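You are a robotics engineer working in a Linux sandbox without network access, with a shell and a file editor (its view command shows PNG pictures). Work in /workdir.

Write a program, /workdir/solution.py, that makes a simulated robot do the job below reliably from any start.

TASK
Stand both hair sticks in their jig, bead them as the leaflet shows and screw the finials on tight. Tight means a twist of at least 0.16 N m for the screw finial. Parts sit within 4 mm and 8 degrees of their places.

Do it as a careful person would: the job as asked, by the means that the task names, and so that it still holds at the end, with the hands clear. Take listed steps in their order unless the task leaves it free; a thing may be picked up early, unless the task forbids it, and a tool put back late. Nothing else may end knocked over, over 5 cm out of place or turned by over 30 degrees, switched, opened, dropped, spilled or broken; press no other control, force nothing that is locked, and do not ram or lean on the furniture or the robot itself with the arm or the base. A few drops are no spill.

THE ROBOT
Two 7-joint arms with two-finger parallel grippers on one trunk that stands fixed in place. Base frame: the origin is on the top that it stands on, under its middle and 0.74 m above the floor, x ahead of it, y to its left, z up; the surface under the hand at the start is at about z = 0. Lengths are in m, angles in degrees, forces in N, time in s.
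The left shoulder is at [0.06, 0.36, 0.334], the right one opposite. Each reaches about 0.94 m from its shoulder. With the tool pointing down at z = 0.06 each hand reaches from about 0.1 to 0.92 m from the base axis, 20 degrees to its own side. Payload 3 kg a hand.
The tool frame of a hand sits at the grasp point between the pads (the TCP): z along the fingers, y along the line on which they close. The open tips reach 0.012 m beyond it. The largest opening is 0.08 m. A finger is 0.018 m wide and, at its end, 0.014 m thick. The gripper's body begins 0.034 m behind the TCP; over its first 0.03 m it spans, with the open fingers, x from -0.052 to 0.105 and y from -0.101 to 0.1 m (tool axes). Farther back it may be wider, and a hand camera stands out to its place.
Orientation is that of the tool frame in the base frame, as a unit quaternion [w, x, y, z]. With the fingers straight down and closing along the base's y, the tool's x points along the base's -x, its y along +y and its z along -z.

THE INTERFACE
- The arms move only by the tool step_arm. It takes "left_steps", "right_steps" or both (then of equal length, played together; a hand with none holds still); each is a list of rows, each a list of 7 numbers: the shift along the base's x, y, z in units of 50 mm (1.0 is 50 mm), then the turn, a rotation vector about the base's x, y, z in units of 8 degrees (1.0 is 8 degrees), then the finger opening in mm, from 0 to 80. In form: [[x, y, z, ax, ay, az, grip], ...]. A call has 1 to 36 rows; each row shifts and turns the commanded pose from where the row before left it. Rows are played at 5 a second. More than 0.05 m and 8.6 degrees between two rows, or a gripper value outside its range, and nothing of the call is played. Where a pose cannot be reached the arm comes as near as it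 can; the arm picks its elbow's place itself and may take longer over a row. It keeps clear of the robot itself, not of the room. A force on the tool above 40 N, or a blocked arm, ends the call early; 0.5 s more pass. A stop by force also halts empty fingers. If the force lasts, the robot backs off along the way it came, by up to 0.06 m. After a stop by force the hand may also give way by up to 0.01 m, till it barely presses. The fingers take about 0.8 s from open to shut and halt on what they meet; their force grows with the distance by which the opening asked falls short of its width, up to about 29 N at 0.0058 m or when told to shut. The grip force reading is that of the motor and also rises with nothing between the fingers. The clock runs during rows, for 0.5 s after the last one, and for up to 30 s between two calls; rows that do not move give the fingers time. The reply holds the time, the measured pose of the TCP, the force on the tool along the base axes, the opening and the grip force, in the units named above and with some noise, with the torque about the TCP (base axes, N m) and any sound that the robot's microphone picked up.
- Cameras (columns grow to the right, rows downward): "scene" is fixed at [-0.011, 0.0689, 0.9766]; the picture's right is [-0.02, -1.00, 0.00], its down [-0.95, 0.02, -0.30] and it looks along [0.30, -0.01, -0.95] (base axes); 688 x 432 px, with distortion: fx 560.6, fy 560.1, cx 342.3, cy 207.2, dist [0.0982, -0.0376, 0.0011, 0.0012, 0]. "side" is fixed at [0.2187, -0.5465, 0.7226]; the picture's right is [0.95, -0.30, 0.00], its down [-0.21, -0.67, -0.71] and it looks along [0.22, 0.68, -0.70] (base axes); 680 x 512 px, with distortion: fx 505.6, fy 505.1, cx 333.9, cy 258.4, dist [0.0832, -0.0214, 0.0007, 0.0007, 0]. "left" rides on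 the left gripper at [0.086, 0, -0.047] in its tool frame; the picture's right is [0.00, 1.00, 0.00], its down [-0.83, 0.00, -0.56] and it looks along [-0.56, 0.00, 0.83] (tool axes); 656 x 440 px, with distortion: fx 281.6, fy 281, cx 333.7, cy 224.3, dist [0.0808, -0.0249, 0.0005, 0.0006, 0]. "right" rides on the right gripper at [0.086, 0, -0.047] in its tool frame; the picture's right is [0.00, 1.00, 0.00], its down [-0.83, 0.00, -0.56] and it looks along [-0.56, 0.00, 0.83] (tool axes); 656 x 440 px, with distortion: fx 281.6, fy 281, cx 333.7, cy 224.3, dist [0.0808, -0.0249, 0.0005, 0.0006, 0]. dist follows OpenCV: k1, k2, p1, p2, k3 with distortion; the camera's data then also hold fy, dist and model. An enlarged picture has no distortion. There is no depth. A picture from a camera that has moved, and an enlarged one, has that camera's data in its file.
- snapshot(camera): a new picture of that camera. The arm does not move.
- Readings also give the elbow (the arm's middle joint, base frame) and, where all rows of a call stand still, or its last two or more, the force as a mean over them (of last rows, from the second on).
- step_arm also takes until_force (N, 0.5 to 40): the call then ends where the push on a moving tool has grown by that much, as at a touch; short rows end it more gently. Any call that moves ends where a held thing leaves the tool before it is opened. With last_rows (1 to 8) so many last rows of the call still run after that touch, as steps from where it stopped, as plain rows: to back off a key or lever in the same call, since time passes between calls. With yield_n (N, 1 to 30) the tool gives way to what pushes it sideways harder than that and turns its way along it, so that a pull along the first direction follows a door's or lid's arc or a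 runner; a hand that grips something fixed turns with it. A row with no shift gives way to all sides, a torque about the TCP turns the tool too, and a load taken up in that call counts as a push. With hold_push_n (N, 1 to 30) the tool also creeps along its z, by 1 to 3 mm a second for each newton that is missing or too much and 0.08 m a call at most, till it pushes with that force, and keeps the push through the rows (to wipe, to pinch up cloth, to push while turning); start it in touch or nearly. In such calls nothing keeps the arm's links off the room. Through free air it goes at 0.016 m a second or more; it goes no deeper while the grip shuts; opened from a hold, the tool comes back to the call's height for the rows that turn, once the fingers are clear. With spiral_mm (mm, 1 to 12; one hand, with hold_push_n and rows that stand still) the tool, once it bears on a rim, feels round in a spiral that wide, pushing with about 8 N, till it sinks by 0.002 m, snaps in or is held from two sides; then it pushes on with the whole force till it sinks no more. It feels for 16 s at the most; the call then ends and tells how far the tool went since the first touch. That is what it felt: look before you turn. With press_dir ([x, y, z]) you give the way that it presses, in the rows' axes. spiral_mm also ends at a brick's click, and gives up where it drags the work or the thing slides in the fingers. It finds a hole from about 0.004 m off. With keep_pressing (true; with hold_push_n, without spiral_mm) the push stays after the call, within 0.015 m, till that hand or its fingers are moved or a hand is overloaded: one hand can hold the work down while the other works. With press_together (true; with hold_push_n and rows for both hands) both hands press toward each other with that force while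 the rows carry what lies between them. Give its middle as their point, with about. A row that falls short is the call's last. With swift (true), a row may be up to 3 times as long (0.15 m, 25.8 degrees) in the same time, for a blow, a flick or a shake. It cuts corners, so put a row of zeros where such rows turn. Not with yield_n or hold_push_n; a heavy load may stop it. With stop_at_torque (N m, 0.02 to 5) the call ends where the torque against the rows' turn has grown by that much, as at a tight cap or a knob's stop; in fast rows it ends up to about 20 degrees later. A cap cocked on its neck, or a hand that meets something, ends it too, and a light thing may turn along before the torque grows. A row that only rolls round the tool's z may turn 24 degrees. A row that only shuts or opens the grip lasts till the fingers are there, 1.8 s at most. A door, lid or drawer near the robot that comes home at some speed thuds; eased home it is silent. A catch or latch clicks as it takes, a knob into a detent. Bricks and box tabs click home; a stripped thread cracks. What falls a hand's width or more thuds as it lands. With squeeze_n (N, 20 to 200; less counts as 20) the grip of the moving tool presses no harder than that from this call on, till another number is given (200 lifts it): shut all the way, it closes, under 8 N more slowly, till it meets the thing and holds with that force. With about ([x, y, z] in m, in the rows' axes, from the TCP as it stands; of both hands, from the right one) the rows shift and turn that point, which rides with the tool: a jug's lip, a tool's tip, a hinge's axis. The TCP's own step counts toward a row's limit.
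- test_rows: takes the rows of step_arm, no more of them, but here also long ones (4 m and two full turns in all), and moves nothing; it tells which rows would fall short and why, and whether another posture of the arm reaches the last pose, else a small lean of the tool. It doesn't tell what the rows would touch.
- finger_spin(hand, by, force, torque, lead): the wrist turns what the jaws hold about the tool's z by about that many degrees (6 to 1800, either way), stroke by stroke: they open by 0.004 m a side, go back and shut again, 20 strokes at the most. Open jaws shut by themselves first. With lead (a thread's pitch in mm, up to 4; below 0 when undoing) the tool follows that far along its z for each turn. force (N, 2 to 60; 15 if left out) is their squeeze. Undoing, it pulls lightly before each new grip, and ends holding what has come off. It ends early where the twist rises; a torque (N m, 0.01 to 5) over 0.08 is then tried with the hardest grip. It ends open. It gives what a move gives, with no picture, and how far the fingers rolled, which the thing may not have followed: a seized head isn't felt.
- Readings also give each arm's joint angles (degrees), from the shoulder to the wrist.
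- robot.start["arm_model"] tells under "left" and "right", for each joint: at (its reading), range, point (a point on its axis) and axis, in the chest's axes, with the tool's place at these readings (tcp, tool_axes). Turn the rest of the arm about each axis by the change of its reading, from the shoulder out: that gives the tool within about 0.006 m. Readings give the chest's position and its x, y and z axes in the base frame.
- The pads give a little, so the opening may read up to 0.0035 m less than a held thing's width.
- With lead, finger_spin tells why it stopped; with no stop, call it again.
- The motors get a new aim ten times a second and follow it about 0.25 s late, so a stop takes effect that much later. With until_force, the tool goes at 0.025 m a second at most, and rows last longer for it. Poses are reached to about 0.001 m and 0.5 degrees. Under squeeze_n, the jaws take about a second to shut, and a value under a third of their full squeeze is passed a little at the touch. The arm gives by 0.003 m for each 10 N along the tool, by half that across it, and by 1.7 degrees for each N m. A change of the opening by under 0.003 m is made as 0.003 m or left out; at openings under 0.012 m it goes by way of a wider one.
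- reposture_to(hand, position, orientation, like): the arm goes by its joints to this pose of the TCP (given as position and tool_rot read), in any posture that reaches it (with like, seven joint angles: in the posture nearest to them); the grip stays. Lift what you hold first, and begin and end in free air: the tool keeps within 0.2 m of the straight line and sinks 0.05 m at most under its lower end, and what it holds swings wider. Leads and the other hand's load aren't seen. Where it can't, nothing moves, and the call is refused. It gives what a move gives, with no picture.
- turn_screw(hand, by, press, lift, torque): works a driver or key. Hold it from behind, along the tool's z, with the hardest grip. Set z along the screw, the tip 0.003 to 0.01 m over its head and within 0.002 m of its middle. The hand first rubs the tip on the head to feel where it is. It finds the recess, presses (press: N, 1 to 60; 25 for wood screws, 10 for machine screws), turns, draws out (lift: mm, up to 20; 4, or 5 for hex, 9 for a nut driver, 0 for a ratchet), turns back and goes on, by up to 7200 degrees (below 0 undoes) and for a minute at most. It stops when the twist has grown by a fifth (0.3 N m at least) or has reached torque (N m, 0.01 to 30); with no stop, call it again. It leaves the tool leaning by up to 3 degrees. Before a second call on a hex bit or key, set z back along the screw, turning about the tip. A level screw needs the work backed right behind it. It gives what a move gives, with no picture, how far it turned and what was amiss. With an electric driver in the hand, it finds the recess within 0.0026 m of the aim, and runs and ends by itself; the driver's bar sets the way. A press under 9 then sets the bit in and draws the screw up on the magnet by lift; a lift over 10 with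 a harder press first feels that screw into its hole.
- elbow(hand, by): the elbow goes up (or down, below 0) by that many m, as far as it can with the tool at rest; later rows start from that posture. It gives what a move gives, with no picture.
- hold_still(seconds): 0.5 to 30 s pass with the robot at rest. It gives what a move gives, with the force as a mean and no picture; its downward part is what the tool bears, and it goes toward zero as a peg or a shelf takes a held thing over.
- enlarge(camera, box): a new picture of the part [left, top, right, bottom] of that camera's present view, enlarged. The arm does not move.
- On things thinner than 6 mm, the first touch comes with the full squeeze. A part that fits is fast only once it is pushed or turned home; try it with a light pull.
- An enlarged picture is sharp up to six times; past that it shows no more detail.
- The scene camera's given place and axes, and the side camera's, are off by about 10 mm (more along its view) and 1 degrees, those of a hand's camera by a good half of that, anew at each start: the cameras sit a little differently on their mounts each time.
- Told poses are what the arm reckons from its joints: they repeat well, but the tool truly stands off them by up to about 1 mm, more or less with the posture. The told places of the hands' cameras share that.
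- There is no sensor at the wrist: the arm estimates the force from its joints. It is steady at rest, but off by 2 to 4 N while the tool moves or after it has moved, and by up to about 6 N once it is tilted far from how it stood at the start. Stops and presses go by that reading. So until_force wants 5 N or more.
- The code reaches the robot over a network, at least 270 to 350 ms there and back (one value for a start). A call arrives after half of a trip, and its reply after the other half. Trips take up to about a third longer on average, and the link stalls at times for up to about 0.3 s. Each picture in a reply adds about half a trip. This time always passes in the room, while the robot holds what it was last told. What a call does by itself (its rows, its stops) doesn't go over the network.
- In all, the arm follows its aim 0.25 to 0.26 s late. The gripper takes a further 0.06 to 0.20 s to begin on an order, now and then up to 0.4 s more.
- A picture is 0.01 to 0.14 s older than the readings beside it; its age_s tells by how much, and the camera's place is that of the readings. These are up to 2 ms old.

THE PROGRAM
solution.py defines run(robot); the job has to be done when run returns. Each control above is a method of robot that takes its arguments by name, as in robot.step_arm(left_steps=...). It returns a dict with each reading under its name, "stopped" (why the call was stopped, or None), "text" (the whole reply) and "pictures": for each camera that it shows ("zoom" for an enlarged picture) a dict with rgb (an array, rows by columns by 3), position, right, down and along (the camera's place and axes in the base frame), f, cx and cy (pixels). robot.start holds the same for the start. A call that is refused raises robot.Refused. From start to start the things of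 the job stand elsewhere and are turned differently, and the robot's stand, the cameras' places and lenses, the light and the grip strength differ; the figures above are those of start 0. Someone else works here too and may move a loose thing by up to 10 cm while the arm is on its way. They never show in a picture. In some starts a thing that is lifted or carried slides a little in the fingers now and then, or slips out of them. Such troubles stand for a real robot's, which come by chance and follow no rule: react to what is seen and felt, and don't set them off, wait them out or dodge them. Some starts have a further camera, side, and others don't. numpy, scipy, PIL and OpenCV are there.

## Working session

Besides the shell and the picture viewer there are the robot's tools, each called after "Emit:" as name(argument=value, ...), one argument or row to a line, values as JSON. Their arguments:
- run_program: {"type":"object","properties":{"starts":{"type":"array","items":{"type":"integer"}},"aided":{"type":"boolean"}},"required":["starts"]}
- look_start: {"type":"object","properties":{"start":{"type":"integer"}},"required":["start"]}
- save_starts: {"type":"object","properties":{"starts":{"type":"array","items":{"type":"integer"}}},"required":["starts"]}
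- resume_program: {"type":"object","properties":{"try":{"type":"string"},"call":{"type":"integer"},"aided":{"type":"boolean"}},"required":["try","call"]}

Start 0 reads:
time: 0.0
left_position: [0.4266, 0.2909, 0.3522]
left_tool_rot: [0.0, 0.0, 1.0, 0.0]
left_wrist_force: [0.0, 0.0, 0.0]
left_moment: [0.0, 0.0, 0.0]
left_grip_width: 0.08
left_grasp_force: 0.0
left_joint angles: [7.7, -32.2, 2.6, 146.9, 1.5, 65.2, 9.3]
left_elbow: [-0.038, 0.3699, 0.645]
right_position: [0.5536, -0.0801, 0.3311]
right_tool_rot: [0.0, 0.0, 1.0, 0.0]
right_wrist_force: [0.0, 0.0, 0.0]
right_moment: [0.0, 0.0, 0.0]
right_grip_width: 0.08
right_grasp_force: 0.0
right_joint angles: [24.9, 3.5, 4.7, 114.4, -0.3, 62.2, 29.8]
right_elbow: [0.149, -0.311, 0.6449]
chest position: [0.0001, -0.0002, 0.334]
chest axes: [[1.0, 0.0, 0.0], [0.0, 1.0, 0.0], [0.0, 0.0, 1.0]]
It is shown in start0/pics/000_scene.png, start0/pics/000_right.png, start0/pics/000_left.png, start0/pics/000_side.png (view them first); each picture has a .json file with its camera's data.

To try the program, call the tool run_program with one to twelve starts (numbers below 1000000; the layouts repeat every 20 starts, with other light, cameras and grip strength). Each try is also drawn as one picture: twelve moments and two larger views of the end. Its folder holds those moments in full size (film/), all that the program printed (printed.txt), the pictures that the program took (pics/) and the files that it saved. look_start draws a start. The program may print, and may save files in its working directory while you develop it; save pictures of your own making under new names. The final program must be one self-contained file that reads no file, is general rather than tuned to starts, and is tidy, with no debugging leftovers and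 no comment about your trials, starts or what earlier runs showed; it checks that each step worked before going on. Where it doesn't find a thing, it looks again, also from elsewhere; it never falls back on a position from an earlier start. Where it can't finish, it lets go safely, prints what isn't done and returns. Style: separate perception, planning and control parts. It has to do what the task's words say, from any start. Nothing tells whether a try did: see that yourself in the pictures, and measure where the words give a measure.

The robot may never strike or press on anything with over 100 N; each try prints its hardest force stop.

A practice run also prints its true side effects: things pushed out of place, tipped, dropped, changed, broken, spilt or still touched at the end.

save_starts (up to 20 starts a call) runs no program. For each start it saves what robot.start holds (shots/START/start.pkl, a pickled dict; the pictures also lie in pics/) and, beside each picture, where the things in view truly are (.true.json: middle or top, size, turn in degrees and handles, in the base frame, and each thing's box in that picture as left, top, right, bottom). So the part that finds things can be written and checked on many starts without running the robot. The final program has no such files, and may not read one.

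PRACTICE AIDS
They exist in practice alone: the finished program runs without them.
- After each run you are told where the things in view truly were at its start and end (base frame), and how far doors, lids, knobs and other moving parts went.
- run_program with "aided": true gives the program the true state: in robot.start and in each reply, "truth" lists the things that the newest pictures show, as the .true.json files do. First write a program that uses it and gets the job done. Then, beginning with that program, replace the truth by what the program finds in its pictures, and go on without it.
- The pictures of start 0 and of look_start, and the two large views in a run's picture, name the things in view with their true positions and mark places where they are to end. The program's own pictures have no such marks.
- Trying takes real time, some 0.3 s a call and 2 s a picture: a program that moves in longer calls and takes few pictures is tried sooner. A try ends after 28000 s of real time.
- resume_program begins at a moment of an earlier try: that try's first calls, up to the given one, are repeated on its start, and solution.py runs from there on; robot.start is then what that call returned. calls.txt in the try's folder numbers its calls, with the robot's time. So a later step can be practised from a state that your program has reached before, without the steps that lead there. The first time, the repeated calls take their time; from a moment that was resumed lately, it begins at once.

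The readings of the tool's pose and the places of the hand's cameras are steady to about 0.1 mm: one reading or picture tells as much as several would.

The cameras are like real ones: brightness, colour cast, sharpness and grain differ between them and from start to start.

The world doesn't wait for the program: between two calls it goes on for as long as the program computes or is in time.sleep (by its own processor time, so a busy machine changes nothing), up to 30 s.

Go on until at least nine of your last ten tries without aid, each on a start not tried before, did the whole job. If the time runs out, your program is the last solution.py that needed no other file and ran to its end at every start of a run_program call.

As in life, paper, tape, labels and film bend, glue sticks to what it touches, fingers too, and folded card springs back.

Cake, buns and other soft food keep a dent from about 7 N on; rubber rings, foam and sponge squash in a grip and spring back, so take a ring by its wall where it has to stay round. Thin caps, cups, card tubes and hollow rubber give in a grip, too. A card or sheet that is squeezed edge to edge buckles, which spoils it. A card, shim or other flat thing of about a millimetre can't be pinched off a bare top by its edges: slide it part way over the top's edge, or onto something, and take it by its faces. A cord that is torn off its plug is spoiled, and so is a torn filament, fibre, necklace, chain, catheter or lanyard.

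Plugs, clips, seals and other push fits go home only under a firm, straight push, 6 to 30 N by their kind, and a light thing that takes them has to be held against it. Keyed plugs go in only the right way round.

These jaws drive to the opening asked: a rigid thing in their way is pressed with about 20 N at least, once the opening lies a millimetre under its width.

```bash
cd /workdir; ls -laR . | head -50; cat start0/pics/*.json; nproc; free -g; python3 --version
```

```text
.:
total 16
drwxr-xr-x  4 agent agent 4096 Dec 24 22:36 .
drwxr-xr-x 22 root  root  4096 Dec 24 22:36 ..
drwxr-xr-x  2 agent agent 4096 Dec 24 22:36 pics
drwxr-xr-x  3 agent agent 4096 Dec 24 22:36 start0

./pics:
total 8
drwxr-xr-x 2 agent agent 4096 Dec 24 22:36 .
drwxr-xr-x 4 agent agent 4096 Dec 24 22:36 ..

./start0:
total 12
drwxr-xr-x 3 agent agent 4096 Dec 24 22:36 .
drwxr-xr-x 4 agent agent 4096 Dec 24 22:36 ..
drwxr-xr-x 2 agent agent 4096 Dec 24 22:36 pics

./start0/pics:
total 1768
drwxr-xr-x 2 agent agent   4096 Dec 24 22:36 .
drwxr-xr-x 3 agent agent   4096 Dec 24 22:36 ..
-rw-r--r-- 1 agent agent    273 Jan  1  1970 000_left.json
-rw-r--r-- 1 agent agent 328738 Jan  1  1970 000_left.png
-rw-r--r-- 1 agent agent    271 Jan  1  1970 000_right.json
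-rw-r--r-- 1 agent agent 428726 Jan  1  1970 000_right.png
-rw-r--r-- 1 agent agent    277 Jan  1  1970 000_scene.json
-rw-r--r-- 1 agent agent 482159 Jan  1  1970 000_scene.png
-rw-r--r-- 1 agent agent    277 Jan  1  1970 000_side.json
-rw-r--r-- 1 agent agent 540516 Jan  1  1970 000_side.png
{"position": [0.3416, 0.2908, 0.3997], "right": [-0.0008, 1.0, 0.0006], "down": [0.8269, 0.0004, 0.5624], "along": [0.5624, 0.0009, -0.8269], "f": 281.6, "cx": 333.7, "cy": 224.3, "fy": 281.0, "dist": [0.0808, -0.0249, 0.0005, 0.0006, 0], "model": "radial", "age_s": 0.103}{"position": [0.4678, -0.0801, 0.3793], "right": [-0.0008, 1.0, 0.001], "down": [0.827, 0.0001, 0.5622], "along": [0.5622, 0.0013, -0.827], "f": 281.6, "cx": 333.7, "cy": 224.3, "fy": 281.0, "dist": [0.0808, -0.0249, 0.0005, 0.0006, 0], "model": "radial", "age_s": 0.095}{"position": [-0.011, 0.0689, 0.9766], "right": [-0.0194, -0.9998, 0.0], "down": [-0.9522, 0.0184, -0.3049], "along": [0.3048, -0.0059, -0.9524], "f": 560.6, "cx": 342.3, "cy": 207.2, "fy": 560.1, "dist": [0.0982, -0.0376, 0.0011, 0.0012, 0], "model": "radial", "age_s": 0.106}{"position": [0.2187, -0.5465, 0.7226], "right": [0.9529, -0.3032, 0.0], "down": [-0.2131, -0.6697, -0.7114], "along": [0.2157, 0.6779, -0.7028], "f": 505.6, "cx": 333.9, "cy": 258.4, "fy": 505.1, "dist": [0.0832, -0.0214, 0.0007, 0.0007, 0], "model": "radial", "age_s": 0.091}2
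               total        used        free      shared  buff/cache   available
Mem:               3           0           3           0           0           3
Swap:              0           0           0
Python 3.13.15
```

View /workdir/start0/pics/000_scene.png

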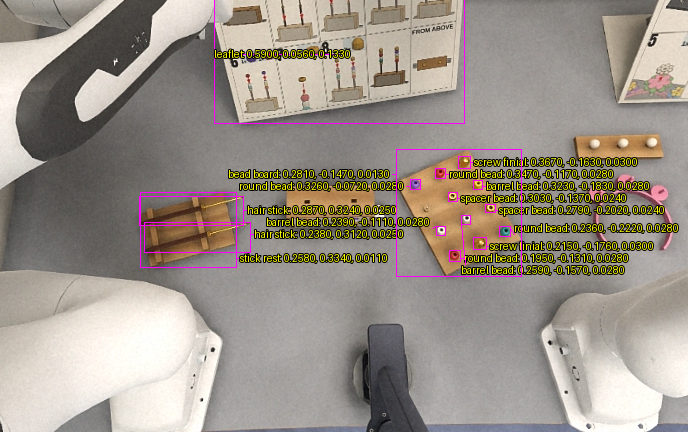

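View /workdir/start0/pics/000_right.png

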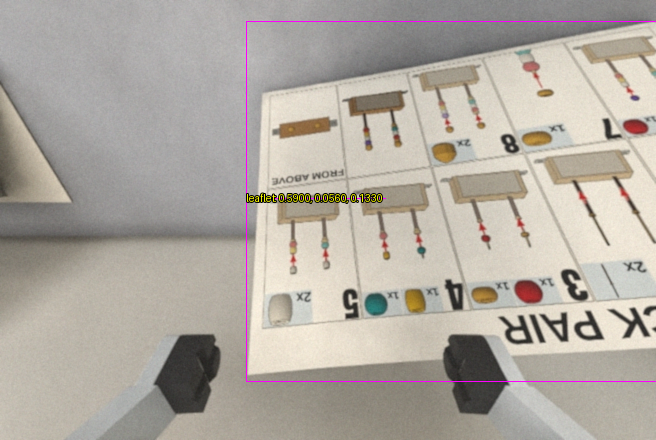

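View /workdir/start0/pics/000_left.png

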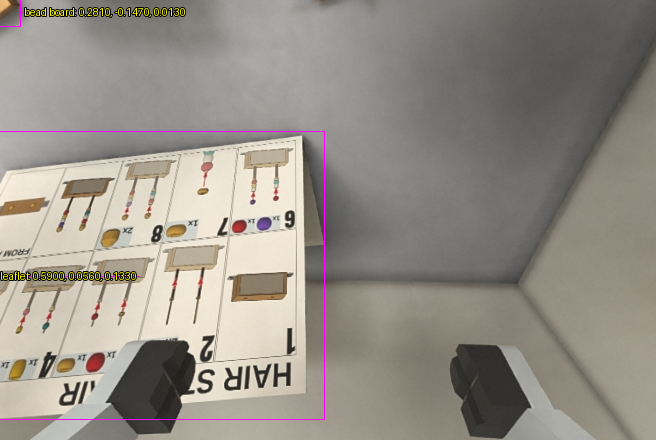

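View /workdir/start0/pics/000_side.png

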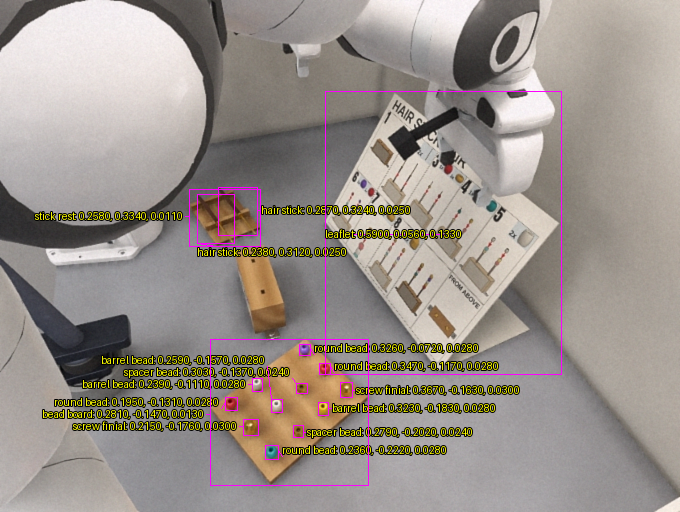

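Emit:
save_starts(
  starts=[0,1,2,3,4,5,6,7,8,9,10,11,12,13,14,15,16,17,18,19],
)

```text
shots/0: start.pkl, pics/000_scene.true.json, pics/000_right.true.json, pics/000_left.true.json, pics/000_side.true.json
shots/1: start.pkl, pics/000_scene.true.json, pics/000_right.true.json, pics/000_left.true.json, pics/000_side.true.json
shots/2: start.pkl, pics/000_scene.true.json, pics/000_right.true.json, pics/000_left.true.json, pics/000_side.true.json
shots/3: start.pkl, pics/000_scene.true.json, pics/000_right.true.json, pics/000_left.true.json, pics/000_side.true.json
shots/4: start.pkl, pics/000_scene.true.json, pics/000_right.true.json, pics/000_left.true.json, pics/000_side.true.json
shots/5: start.pkl, pics/000_scene.true.json, pics/000_right.true.json, pics/000_left.true.json, pics/000_side.true.json
shots/6: start.pkl, pics/000_scene.true.json, pics/000_right.true.json, pics/000_left.true.json, pics/000_side.true.json
shots/7: start.pkl, pics/000_scene.true.json, pics/000_right.true.json, pics/000_left.true.json, pics/000_side.true.json
shots/8: start.pkl, pics/000_scene.true.json, pics/000_right.true.json, pics/000_left.true.json, pics/000_side.true.json
shots/9: start.pkl, pics/000_scene.true.json, pics/000_right.true.json, pics/000_left.true.json, pics/000_side.true.json
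shots/10: start.pkl, pics/000_scene.true.json, pics/000_right.true.json, pics/000_left.true.json, pics/000_side.true.json
shots/11: start.pkl, pics/000_scene.true.json, pics/000_right.true.json, pics/000_left.true.json, pics/000_side.true.json
shots/12: start.pkl, pics/000_scene.true.json, pics/000_right.true.json, pics/000_left.true.json, pics/000_side.true.json
shots/13: start.pkl, pics/000_scene.true.json, pics/000_right.true.json, pics/000_left.true.json, pics/000_side.true.json
shots/14: start.pkl, pics/000_scene.true.json, pics/000_right.true.json, pics/000_left.true.json, pics/000_side.true.json
shots/15: start.pkl, pics/000_scene.true.json, pics/000_right.true.json, pics/000_left.true.json, pics/000_side.true.json
shots/16: start.pkl, pics/000_scene.true.json, pics/000_right.true.json, pics/000_left.true.json, pics/000_side.true.json
shots/17: start.pkl, pics/000_scene.true.json, pics/000_right.true.json, pics/000_left.true.json, pics/000_side.true.json
shots/18: start.pkl, pics/000_scene.true.json, pics/000_right.true.json, pics/000_left.true.json, pics/000_side.true.json
shots/19: start.pkl, pics/000_scene.true.json, pics/000_right.true.json, pics/000_left.true.json, pics/000_side.true.json
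```

```bash
cd /workdir; ls shots/0 shots/0/pics; cat shots/0/pics/000_scene.true.json; echo; python3 -c "
import pickle
d=pickle.load(open('shots/0/start.pkl','rb'))
for k,v in d.items():
    if k=='pictures':
        for c,p in v.items(): print(c,{a:(b if a!='rgb' else b.shape) for a,b in p.items()})
    else: print(k,repr(v))
"; pip list 2>/dev/null
```

```text
shots/0:
pics
start.pkl

shots/0/pics:
000_left.json
000_left.png
000_left.true.json
000_right.json
000_right.png
000_right.true.json
000_scene.json
000_scene.png
000_scene.true.json
000_side.json
000_side.png
000_side.true.json
{"time_s": 0.0, "things": [{"name": "hair stick", "centre": [0.238, 0.312, 0.025], "size": [0.012, 0.012, 0.184], "yaw": 15.0, "tilt": 90, "foot_top_z": [0.019, 0.031], "box": [144, 222, 250, 252]}, {"name": "spacer bead", "centre": [0.303, -0.137, 0.024], "size": [0.016, 0.016, 0.008], "yaw": -66.0, "tilt": 0, "foot_top_z": [0.02, 0.028], "box": [448, 192, 457, 201]}, {"name": "round bead", "centre": [0.236, -0.222, 0.028], "size": [0.018, 0.018, 0.015], "yaw": -66.0, "tilt": 0, "foot_top_z": [0.02, 0.035], "box": [499, 226, 510, 236]}, {"name": "barrel bead", "centre": [0.239, -0.111, 0.028], "size": [0.015, 0.015, 0.016], "yaw": -66.0, "tilt": 0, "foot_top_z": [0.02, 0.036], "box": [436, 226, 445, 235]}, {"name": "round bead", "centre": [0.347, -0.117, 0.028], "size": [0.018, 0.018, 0.015], "yaw": -66.0, "tilt": 0, "foot_top_z": [0.02, 0.035], "box": [435, 168, 445, 178]}, {"name": "spacer bead", "centre": [0.279, -0.202, 0.024], "size": [0.016, 0.016, 0.008], "yaw": -66.0, "tilt": 0, "foot_top_z": [0.02, 0.028], "box": [485, 204, 495, 212]}, {"name": "hair stick", "centre": [0.287, 0.324, 0.025], "size": [0.012, 0.012, 0.184], "yaw": 15.0, "tilt": 90, "foot_top_z": [0.019, 0.031],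 "box": [139, 196, 243, 225]}, {"name": "round bead", "centre": [0.195, -0.131, 0.028], "size": [0.018, 0.018, 0.015], "yaw": -66.0, "tilt": 0, "foot_top_z": [0.02, 0.035], "box": [449, 250, 460, 261]}, {"name": "barrel bead", "centre": [0.323, -0.183, 0.028], "size": [0.015, 0.015, 0.016], "yaw": -66.0, "tilt": 0, "foot_top_z": [0.02, 0.036], "box": [473, 180, 482, 189]}, {"name": "barrel bead", "centre": [0.259, -0.157, 0.028], "size": [0.015, 0.015, 0.016], "yaw": -66.0, "tilt": 0, "foot_top_z": [0.02, 0.036], "box": [461, 215, 470, 224]}, {"name": "round bead", "centre": [0.326, -0.072, 0.028], "size": [0.018, 0.018, 0.015], "yaw": -66.0, "tilt": 0, "foot_top_z": [0.02, 0.035], "box": [410, 179, 420, 189]}, {"name": "screw finial", "centre": [0.215, -0.176, 0.03], "size": [0.019, 0.019, 0.02], "yaw": 114.0, "tilt": 0, "foot_top_z": [0.02, 0.04], "box": [473, 237, 486, 249]}, {"name": "screw finial", "centre": [0.367, -0.163, 0.03], "size": [0.019, 0.019, 0.02], "yaw": 114.0, "tilt": 0, "foot_top_z": [0.02, 0.04], "box": [458, 156, 470, 168]}, {"name": "leaflet", "centre": [0.59, 0.056, 0.133], "size": [0.42, 0.193, 0.265], "yaw": -81.0, "tilt": 0, "foot_top_z": [0.0, 0.265], "box": [214, -20, 464, 123]}, {"name": "stick rest", "centre": [0.258, 0.334, 0.011], "size": [0.15, 0.1, 0.022], "yaw": -75.0, "tilt": 0, "foot_top_z": [0.0, 0.022], "box": [140, 192, 236, 267]}, {"name": "bead board", "centre": [0.281, -0.147, 0.013], "size": [0.15, 0.19, 0.025], "yaw": -66.0, "tilt": 0, "foot_top_z": [0.0, 0.025], "box": [396, 149, 521, 276]}]}
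stopped None
text 'time: 0.0\nleft_position: [0.4266, 0.2909, 0.3522]\nleft_tool_rot: [0.0, 0.0, 1.0, 0.0]\nleft_wrist_force: [0.0, 0.0, 0.0]\nleft_moment: [0.0, 0.0, 0.0]\nleft_grip_width: 0.08\nleft_grasp_force: 0.0\nleft_joint angles: [7.7, -32.2, 2.6, 146.9, 1.5, 65.2, 9.3]\nleft_elbow: [-0.038, 0.3699, 0.645]\nright_position: [0.5536, -0.0801, 0.3311]\nright_tool_rot: [0.0, 0.0, 1.0, 0.0]\nright_wrist_force: [0.0, 0.0, 0.0]\nright_moment: [0.0, 0.0, 0.0]\nright_grip_width: 0.08\nright_grasp_force: 0.0\nright_joint angles: [24.9, 3.5, 4.7, 114.4, -0.3, 62.2, 29.8]\nright_elbow: [0.149, -0.311, 0.6449]\nchest position: [0.0001, -0.0002, 0.334]\nchest axes: [[1.0, 0.0, 0.0], [0.0, 1.0, 0.0], [0.0, 0.0, 1.0]]'
time 0.0
left_position [0.4266, 0.2909, 0.3522]
left_tool_rot [0.0, 0.0, 1.0, 0.0]
left_wrist_force [0.0, 0.0, 0.0]
left_moment [0.0, 0.0, 0.0]
left_grip_width 0.08
left_grasp_force 0.0
left_joint angles [7.7, -32.2, 2.6, 146.9, 1.5, 65.2, 9.3]
left_elbow [-0.038, 0.3699, 0.645]
right_position [0.5536, -0.0801, 0.3311]
right_tool_rot [0.0, 0.0, 1.0, 0.0]
right_wrist_force [0.0, 0.0, 0.0]
right_moment [0.0, 0.0, 0.0]
right_grip_width 0.08
right_grasp_force 0.0
right_joint angles [24.9, 3.5, 4.7, 114.4, -0.3, 62.2, 29.8]
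right_elbow [0.149, -0.311, 0.6449]
chest position [0.0001, -0.0002, 0.334]
chest axes [[1.0, 0.0, 0.0], [0.0, 1.0, 0.0], [0.0, 0.0, 1.0]]
scene {'position': array([-0.011 ,  0.0689,  0.9766]), 'right': array([-0.0194, -0.9998,  0.    ]), 'down': array([-0.9522,  0.0184, -0.3049]), 'along': array([ 0.3048, -0.0059, -0.9524]), 'f': 560.6, 'cx': 342.3, 'cy': 207.2, 'fy': 560.1, 'dist': array([ 0.0982, -0.0376,  0.0011,  0.0012,  0.    ]), 'model': 'radial', 'age_s': 0.106, 'rgb': (432, 688, 3)}
right {'position': array([ 0.4678, -0.0801,  0.3793]), 'right': array([-8.e-04,  1.e+00,  1.e-03]), 'down': array([8.270e-01, 1.000e-04, 5.622e-01]), 'along': array([ 0.5622,  0.0013, -0.827 ]), 'f': 281.6, 'cx': 333.7, 'cy': 224.3, 'fy': 281.0, 'dist': array([ 0.0808, -0.0249,  0.0005,  0.0006,  0.    ]), 'model': 'radial', 'age_s': 0.095, 'rgb': (440, 656, 3)}
left {'position': array([0.3416, 0.2908, 0.3997]), 'right': array([-8.e-04,  1.e+00,  6.e-04]), 'down': array([8.269e-01, 4.000e-04, 5.624e-01]), 'along': array([ 0.5624,  0.0009, -0.8269]), 'f': 281.6, 'cx': 333.7, 'cy': 224.3, 'fy': 281.0, 'dist': array([ 0.0808, -0.0249,  0.0005,  0.0006,  0.    ]), 'model': 'radial', 'age_s': 0.103, 'rgb': (440, 656, 3)}
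side {'position': array([ 0.2187, -0.5465,  0.7226]), 'right': array([ 0.9529, -0.3032,  0.    ]), 'down': array([-0.2131, -0.6697, -0.7114]), 'along': array([ 0.2157,  0.6779, -0.7028]), 'f': 505.6, 'cx': 333.9, 'cy': 258.4, 'fy': 505.1, 'dist': array([ 0.0832, -0.0214,  0.0007,  0.0007,  0.    ]), 'model': 'radial', 'age_s': 0.091, 'rgb': (512, 680, 3)}
arm_model {'left': {'at': [7.75, -32.16, 2.64, 146.94, 1.54, 65.21, 9.33], 'range': [[-164.0, 164.0], [-99.0, 99.0], [-164.0, 164.0], [6.0, 174.0], [-164.0, 164.0], [-33.0, 179.0], [-209.0, 119.0]], 'point': [[0.06, 0.36, 0.0], [0.06, 0.36, 0.0], [-0.1067, 0.3827, 0.2675], [-0.0381, 0.3695, 0.3114], [0.3397, 0.3052, 0.2252], [0.3397, 0.3052, 0.2252], [0.4265, 0.2909, 0.1182]], 'axis': [[0.0, 0.0, -1.0], [0.1348, 0.9909, 0.0], [0.5274, -0.0718, -0.8466], [0.1733, 0.9846, 0.0245], [-0.8958, 0.1473, 0.4194], [0.1623, 0.9868, 0.0001], [0.0, -0.0001, 1.0]], 'slides': [False, False, False, False, False, False, False], 'tcp': [0.4265, 0.2909, 0.0182], 'tool_axes': [[-1.0, 0.0002, 0.0], [0.0002, 1.0, 0.0001], [0.0, 0.0001, -1.0]]}, 'right': {'at': [24.92, 3.45, 4.72, 114.39, -0.3, 62.17, 29.78], 'range': [[-164.0, 164.0], [-99.0, 99.0], [-164.0, 164.0], [6.0, 174.0], [-164.0, 164.0], [-33.0, 179.0], [-209.0, 119.0]], 'point': [[0.06, -0.36, 0.0], [0.06, -0.36, 0.0], [0.0773, -0.352, 0.3155], [0.1488, -0.3112, 0.3105], [0.4772, -0.1239, 0.2041], [0.4772, -0.1239, 0.2041], [0.5536, -0.0802, 0.0971]], 'axis': [[0.0, 0.0, 1.0], [-0.4213, 0.9069, 0.0], [0.0546, 0.0254, 0.9982], [-0.4944, 0.8692, 0.005], [0.7675, 0.4392, -0.467], [-0.4965, 0.868, 0.0003], [-0.0002, 0.0002, -1.0]], 'slides': [False, False, False, False, False, False, False], 'tcp': [0.5536, -0.0801, -0.0029], 'tool_axes': [[-1.0, 0.0002, 0.0002], [0.0002, 1.0, 0.0002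], [-0.0002, 0.0002, -1.0]]}}
```

Emit:
look_start(
  start=1,
)

```text
time: 0.0
left_position: [0.5638, 0.2339, 0.3714]
left_tool_rot: [0.0, 0.0, 1.0, 0.0]
left_wrist_force: [0.0, 0.0, 0.0]
left_moment: [0.0, 0.0, 0.0]
left_grip_width: 0.0801
left_grasp_force: 0.1
left_joint angles: [9.2, -6.4, 4.7, 120.1, 0.6, 66.3, 13.7]
left_elbow: [0.1049, 0.3461, 0.6573]
right_position: [0.5253, -0.194, 0.2858]
right_tool_rot: [0.0, 0.0, 1.0, 0.0]
right_wrist_force: [0.0, 0.0, 0.0]
right_moment: [0.0, 0.0, 0.0]
right_grip_width: 0.0801
right_grasp_force: 0.1
right_joint angles: [14.8, -6.0, 4.8, 132.8, 0.6, 53.2, 19.1]
right_elbow: [0.1052, -0.3411, 0.6569]
chest position: [-0.0003, 0.0001, 0.3341]
chest axes: [[1.0, 0.0, 0.0], [0.0, 1.0, 0.0], [0.0, 0.0, 1.0]]
pictures: runs/002_start1/pics/000_scene.png, runs/002_start1/pics/000_right.png, runs/002_start1/pics/000_left.png, runs/002_start1/pics/000_side.png
```

```bash
cd /workdir; mkdir -p tmp; cat > mont.py <<'E'
import sys, cv2, numpy as np
def montage(paths, out, cols=2, scale=1.0):
    ims=[cv2.imread(p) if isinstance(p,str) else p for p in paths]
    ims=[cv2.resize(i,None,fx=scale,fy=scale,interpolation=cv2.INTER_AREA if scale<1 else cv2.INTER_CUBIC) for i in ims if i is not None]
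    h=max(i.shape[0] for i in ims); w=max(i.shape[1] for i in ims)
    rows=(len(ims)+cols-1)//cols
    M=np.zeros((rows*h,cols*w,3),np.uint8)
    for k,i in enumerate(ims):
        r,c=divmod(k,cols); M[r*h:r*h+i.shape[0],c*w:c*w+i.shape[1]]=i
    cv2.imwrite(out,M)
if __name__=='__main__':
    montage(sys.argv[4:],sys.argv[1],int(sys.argv[2]),float(sys.argv[3]))
E
python3 - <<'E'
import pickle, cv2, json
from mont import montage
ims=[]
for s in range(20):
    d=pickle.load(open(f'shots/{s}/start.pkl','rb'))
    p=d['pictures']
    print(s,{c:(p[c]['rgb'].shape[:2],round(p[c]['f'])) for c in p}, p['scene']['position'], d['left_position'], d['right_position'])
    im=cv2.cvtColor(p['scene']['rgb'],cv2.COLOR_RGB2BGR).copy()
    cv2.putText(im,str(s),(10,30),0,1,(0,0,255),2)
    ims.append(im)
montage(ims[:6],'tmp/m0.png',2)
montage(ims[6:12],'tmp/m1.png',2)
montage(ims[12:20],'tmp/m2.png',2)
E
python3 -c "import numpy, scipy, cv2, PIL; print(numpy.__version__, scipy.__version__, cv2.__version__, PIL.__version__)"
```

```text
0 {'scene': ((432, 688), 561), 'right': ((440, 656), 282), 'left': ((440, 656), 282), 'side': ((512, 680), 506)} [-0.011   0.0689  0.9766] [0.4266, 0.2909, 0.3522] [0.5536, -0.0801, 0.3311]
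1 {'scene': ((432, 688), 483), 'right': ((440, 656), 282), 'left': ((440, 656), 282), 'side': ((512, 680), 603)} [ 0.3064 -0.5912  0.7747] [0.5638, 0.2339, 0.3714] [0.5253, -0.194, 0.2858]
2 {'scene': ((432, 688), 502), 'right': ((440, 656), 282), 'left': ((440, 656), 282), 'side': ((512, 680), 610)} [ 0.3233 -0.6199  0.693 ] [0.633, 0.1422, 0.344] [0.4877, -0.2742, 0.2696]
3 {'scene': ((432, 688), 518), 'right': ((440, 656), 282), 'left': ((440, 656), 282), 'side': ((512, 680), 565)} [ 0.3909 -0.4628  0.8557] [0.5435, 0.2564, 0.2795] [0.529, -0.2298, 0.3282]
4 {'scene': ((432, 688), 504), 'right': ((440, 656), 282), 'left': ((440, 656), 282), 'side': ((512, 680), 679)} [-0.0039  0.0633  1.044 ] [0.4967, 0.3042, 0.2818] [0.5541, -0.2191, 0.3184]
5 {'scene': ((432, 688), 590), 'right': ((440, 656), 282), 'left': ((440, 656), 282), 'side': ((512, 680), 608)} [ 0.394  -0.6978  0.677 ] [0.5528, 0.1289, 0.2796] [0.5178, -0.2845, 0.2782]
6 {'scene': ((432, 688), 574), 'right': ((440, 656), 282), 'left': ((440, 656), 282), 'side': ((512, 680), 679)} [ 0.0492 -0.2073  0.8454] [0.4383, 0.4555, 0.3728] [0.5839, 0.073, 0.3118]
7 {'scene': ((432, 688), 473), 'right': ((440, 656), 282), 'left': ((440, 656), 282), 'side': ((512, 680), 648)} [0.1157 0.0227 1.0141] [0.6192, 0.2345, 0.2976] [0.4732, -0.2916, 0.2885]
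8 {'scene': ((432, 688), 490), 'right': ((440, 656), 282), 'left': ((440, 656), 282), 'side': ((512, 680), 588)} [ 0.0709 -0.174   1.0149] [0.5632, 0.1036, 0.3413] [0.5045, -0.3595, 0.3071]
9 {'scene': ((432, 688), 335), 'right': ((440, 656), 282), 'left': ((440, 656), 282), 'side': ((512, 680), 624)} [-0.0939 -0.0023  0.8766] [0.5772, 0.1859, 0.3277] [0.4973, -0.3224, 0.2843]
10 {'scene': ((432, 688), 505), 'right': ((440, 656), 282), 'left': ((440, 656), 282), 'side': ((512, 680), 531)} [ 0.2504 -0.5886  0.702 ] [0.5038, 0.2272, 0.3472] [0.4843, -0.1895, 0.3617]
11 {'scene': ((432, 688), 590), 'right': ((440, 656), 282), 'left': ((440, 656), 282), 'side': ((512, 680), 679)} [ 0.032  -0.0245  0.9778] [0.5907, 0.1662, 0.3356] [0.4304, -0.2804, 0.3654]
12 {'scene': ((432, 688), 590), 'right': ((440, 656), 282), 'left': ((440, 656), 282), 'side': ((512, 680), 377)} [ 0.2477 -0.5179  0.486 ] [0.4482, 0.4875, 0.3559] [0.5991, 0.0292, 0.3037]
13 {'scene': ((432, 688), 492), 'right': ((440, 656), 282), 'left': ((440, 656), 282), 'side': ((512, 680), 679)} [0.0011 0.0609 1.0322] [0.5113, 0.3141, 0.3225] [0.6219, -0.1028, 0.3587]
14 {'scene': ((432, 688), 281), 'right': ((440, 656), 282), 'left': ((440, 656), 282), 'side': ((512, 680), 585)} [-0.093   0.0023  0.8773] [0.6435, 0.2072, 0.3387] [0.5083, -0.2188, 0.3307]
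15 {'scene': ((432, 688), 558), 'right': ((440, 656), 282), 'left': ((440, 656), 282), 'side': ((512, 680), 679)} [ 0.0029 -0.0832  0.9659] [0.5136, 0.0913, 0.363] [0.3958, -0.3427, 0.3004]
16 {'scene': ((432, 688), 586), 'right': ((440, 656), 282), 'left': ((440, 656), 282), 'side': ((512, 680), 628)} [ 2.5300e-02 -5.0000e-04  1.0102e+00] [0.5072, 0.1441, 0.3015] [0.5411, -0.263, 0.2664]
17 {'scene': ((432, 688), 556), 'right': ((440, 656), 282), 'left': ((440, 656), 282), 'side': ((512, 680), 679)} [ 0.3246 -0.6551  0.6767] [0.5608, 0.3218, 0.2743] [0.4642, -0.1402, 0.2656]
18 {'scene': ((432, 688), 590), 'right': ((440, 656), 282), 'left': ((440, 656), 282), 'side': ((512, 680), 677)} [-0.0211 -0.1416  1.0189] [0.5332, 0.1266, 0.3037] [0.551, -0.3921, 0.2751]
19 {'scene': ((432, 688), 347), 'right': ((440, 656), 282), 'left': ((440, 656), 282), 'side': ((512, 680), 679)} [-0.0867  0.0021  0.8827] [0.6163, 0.283, 0.2759] [0.6438, -0.2494, 0.2954]
2.3.5 1.16.1 4.12.0 12.3.0
```

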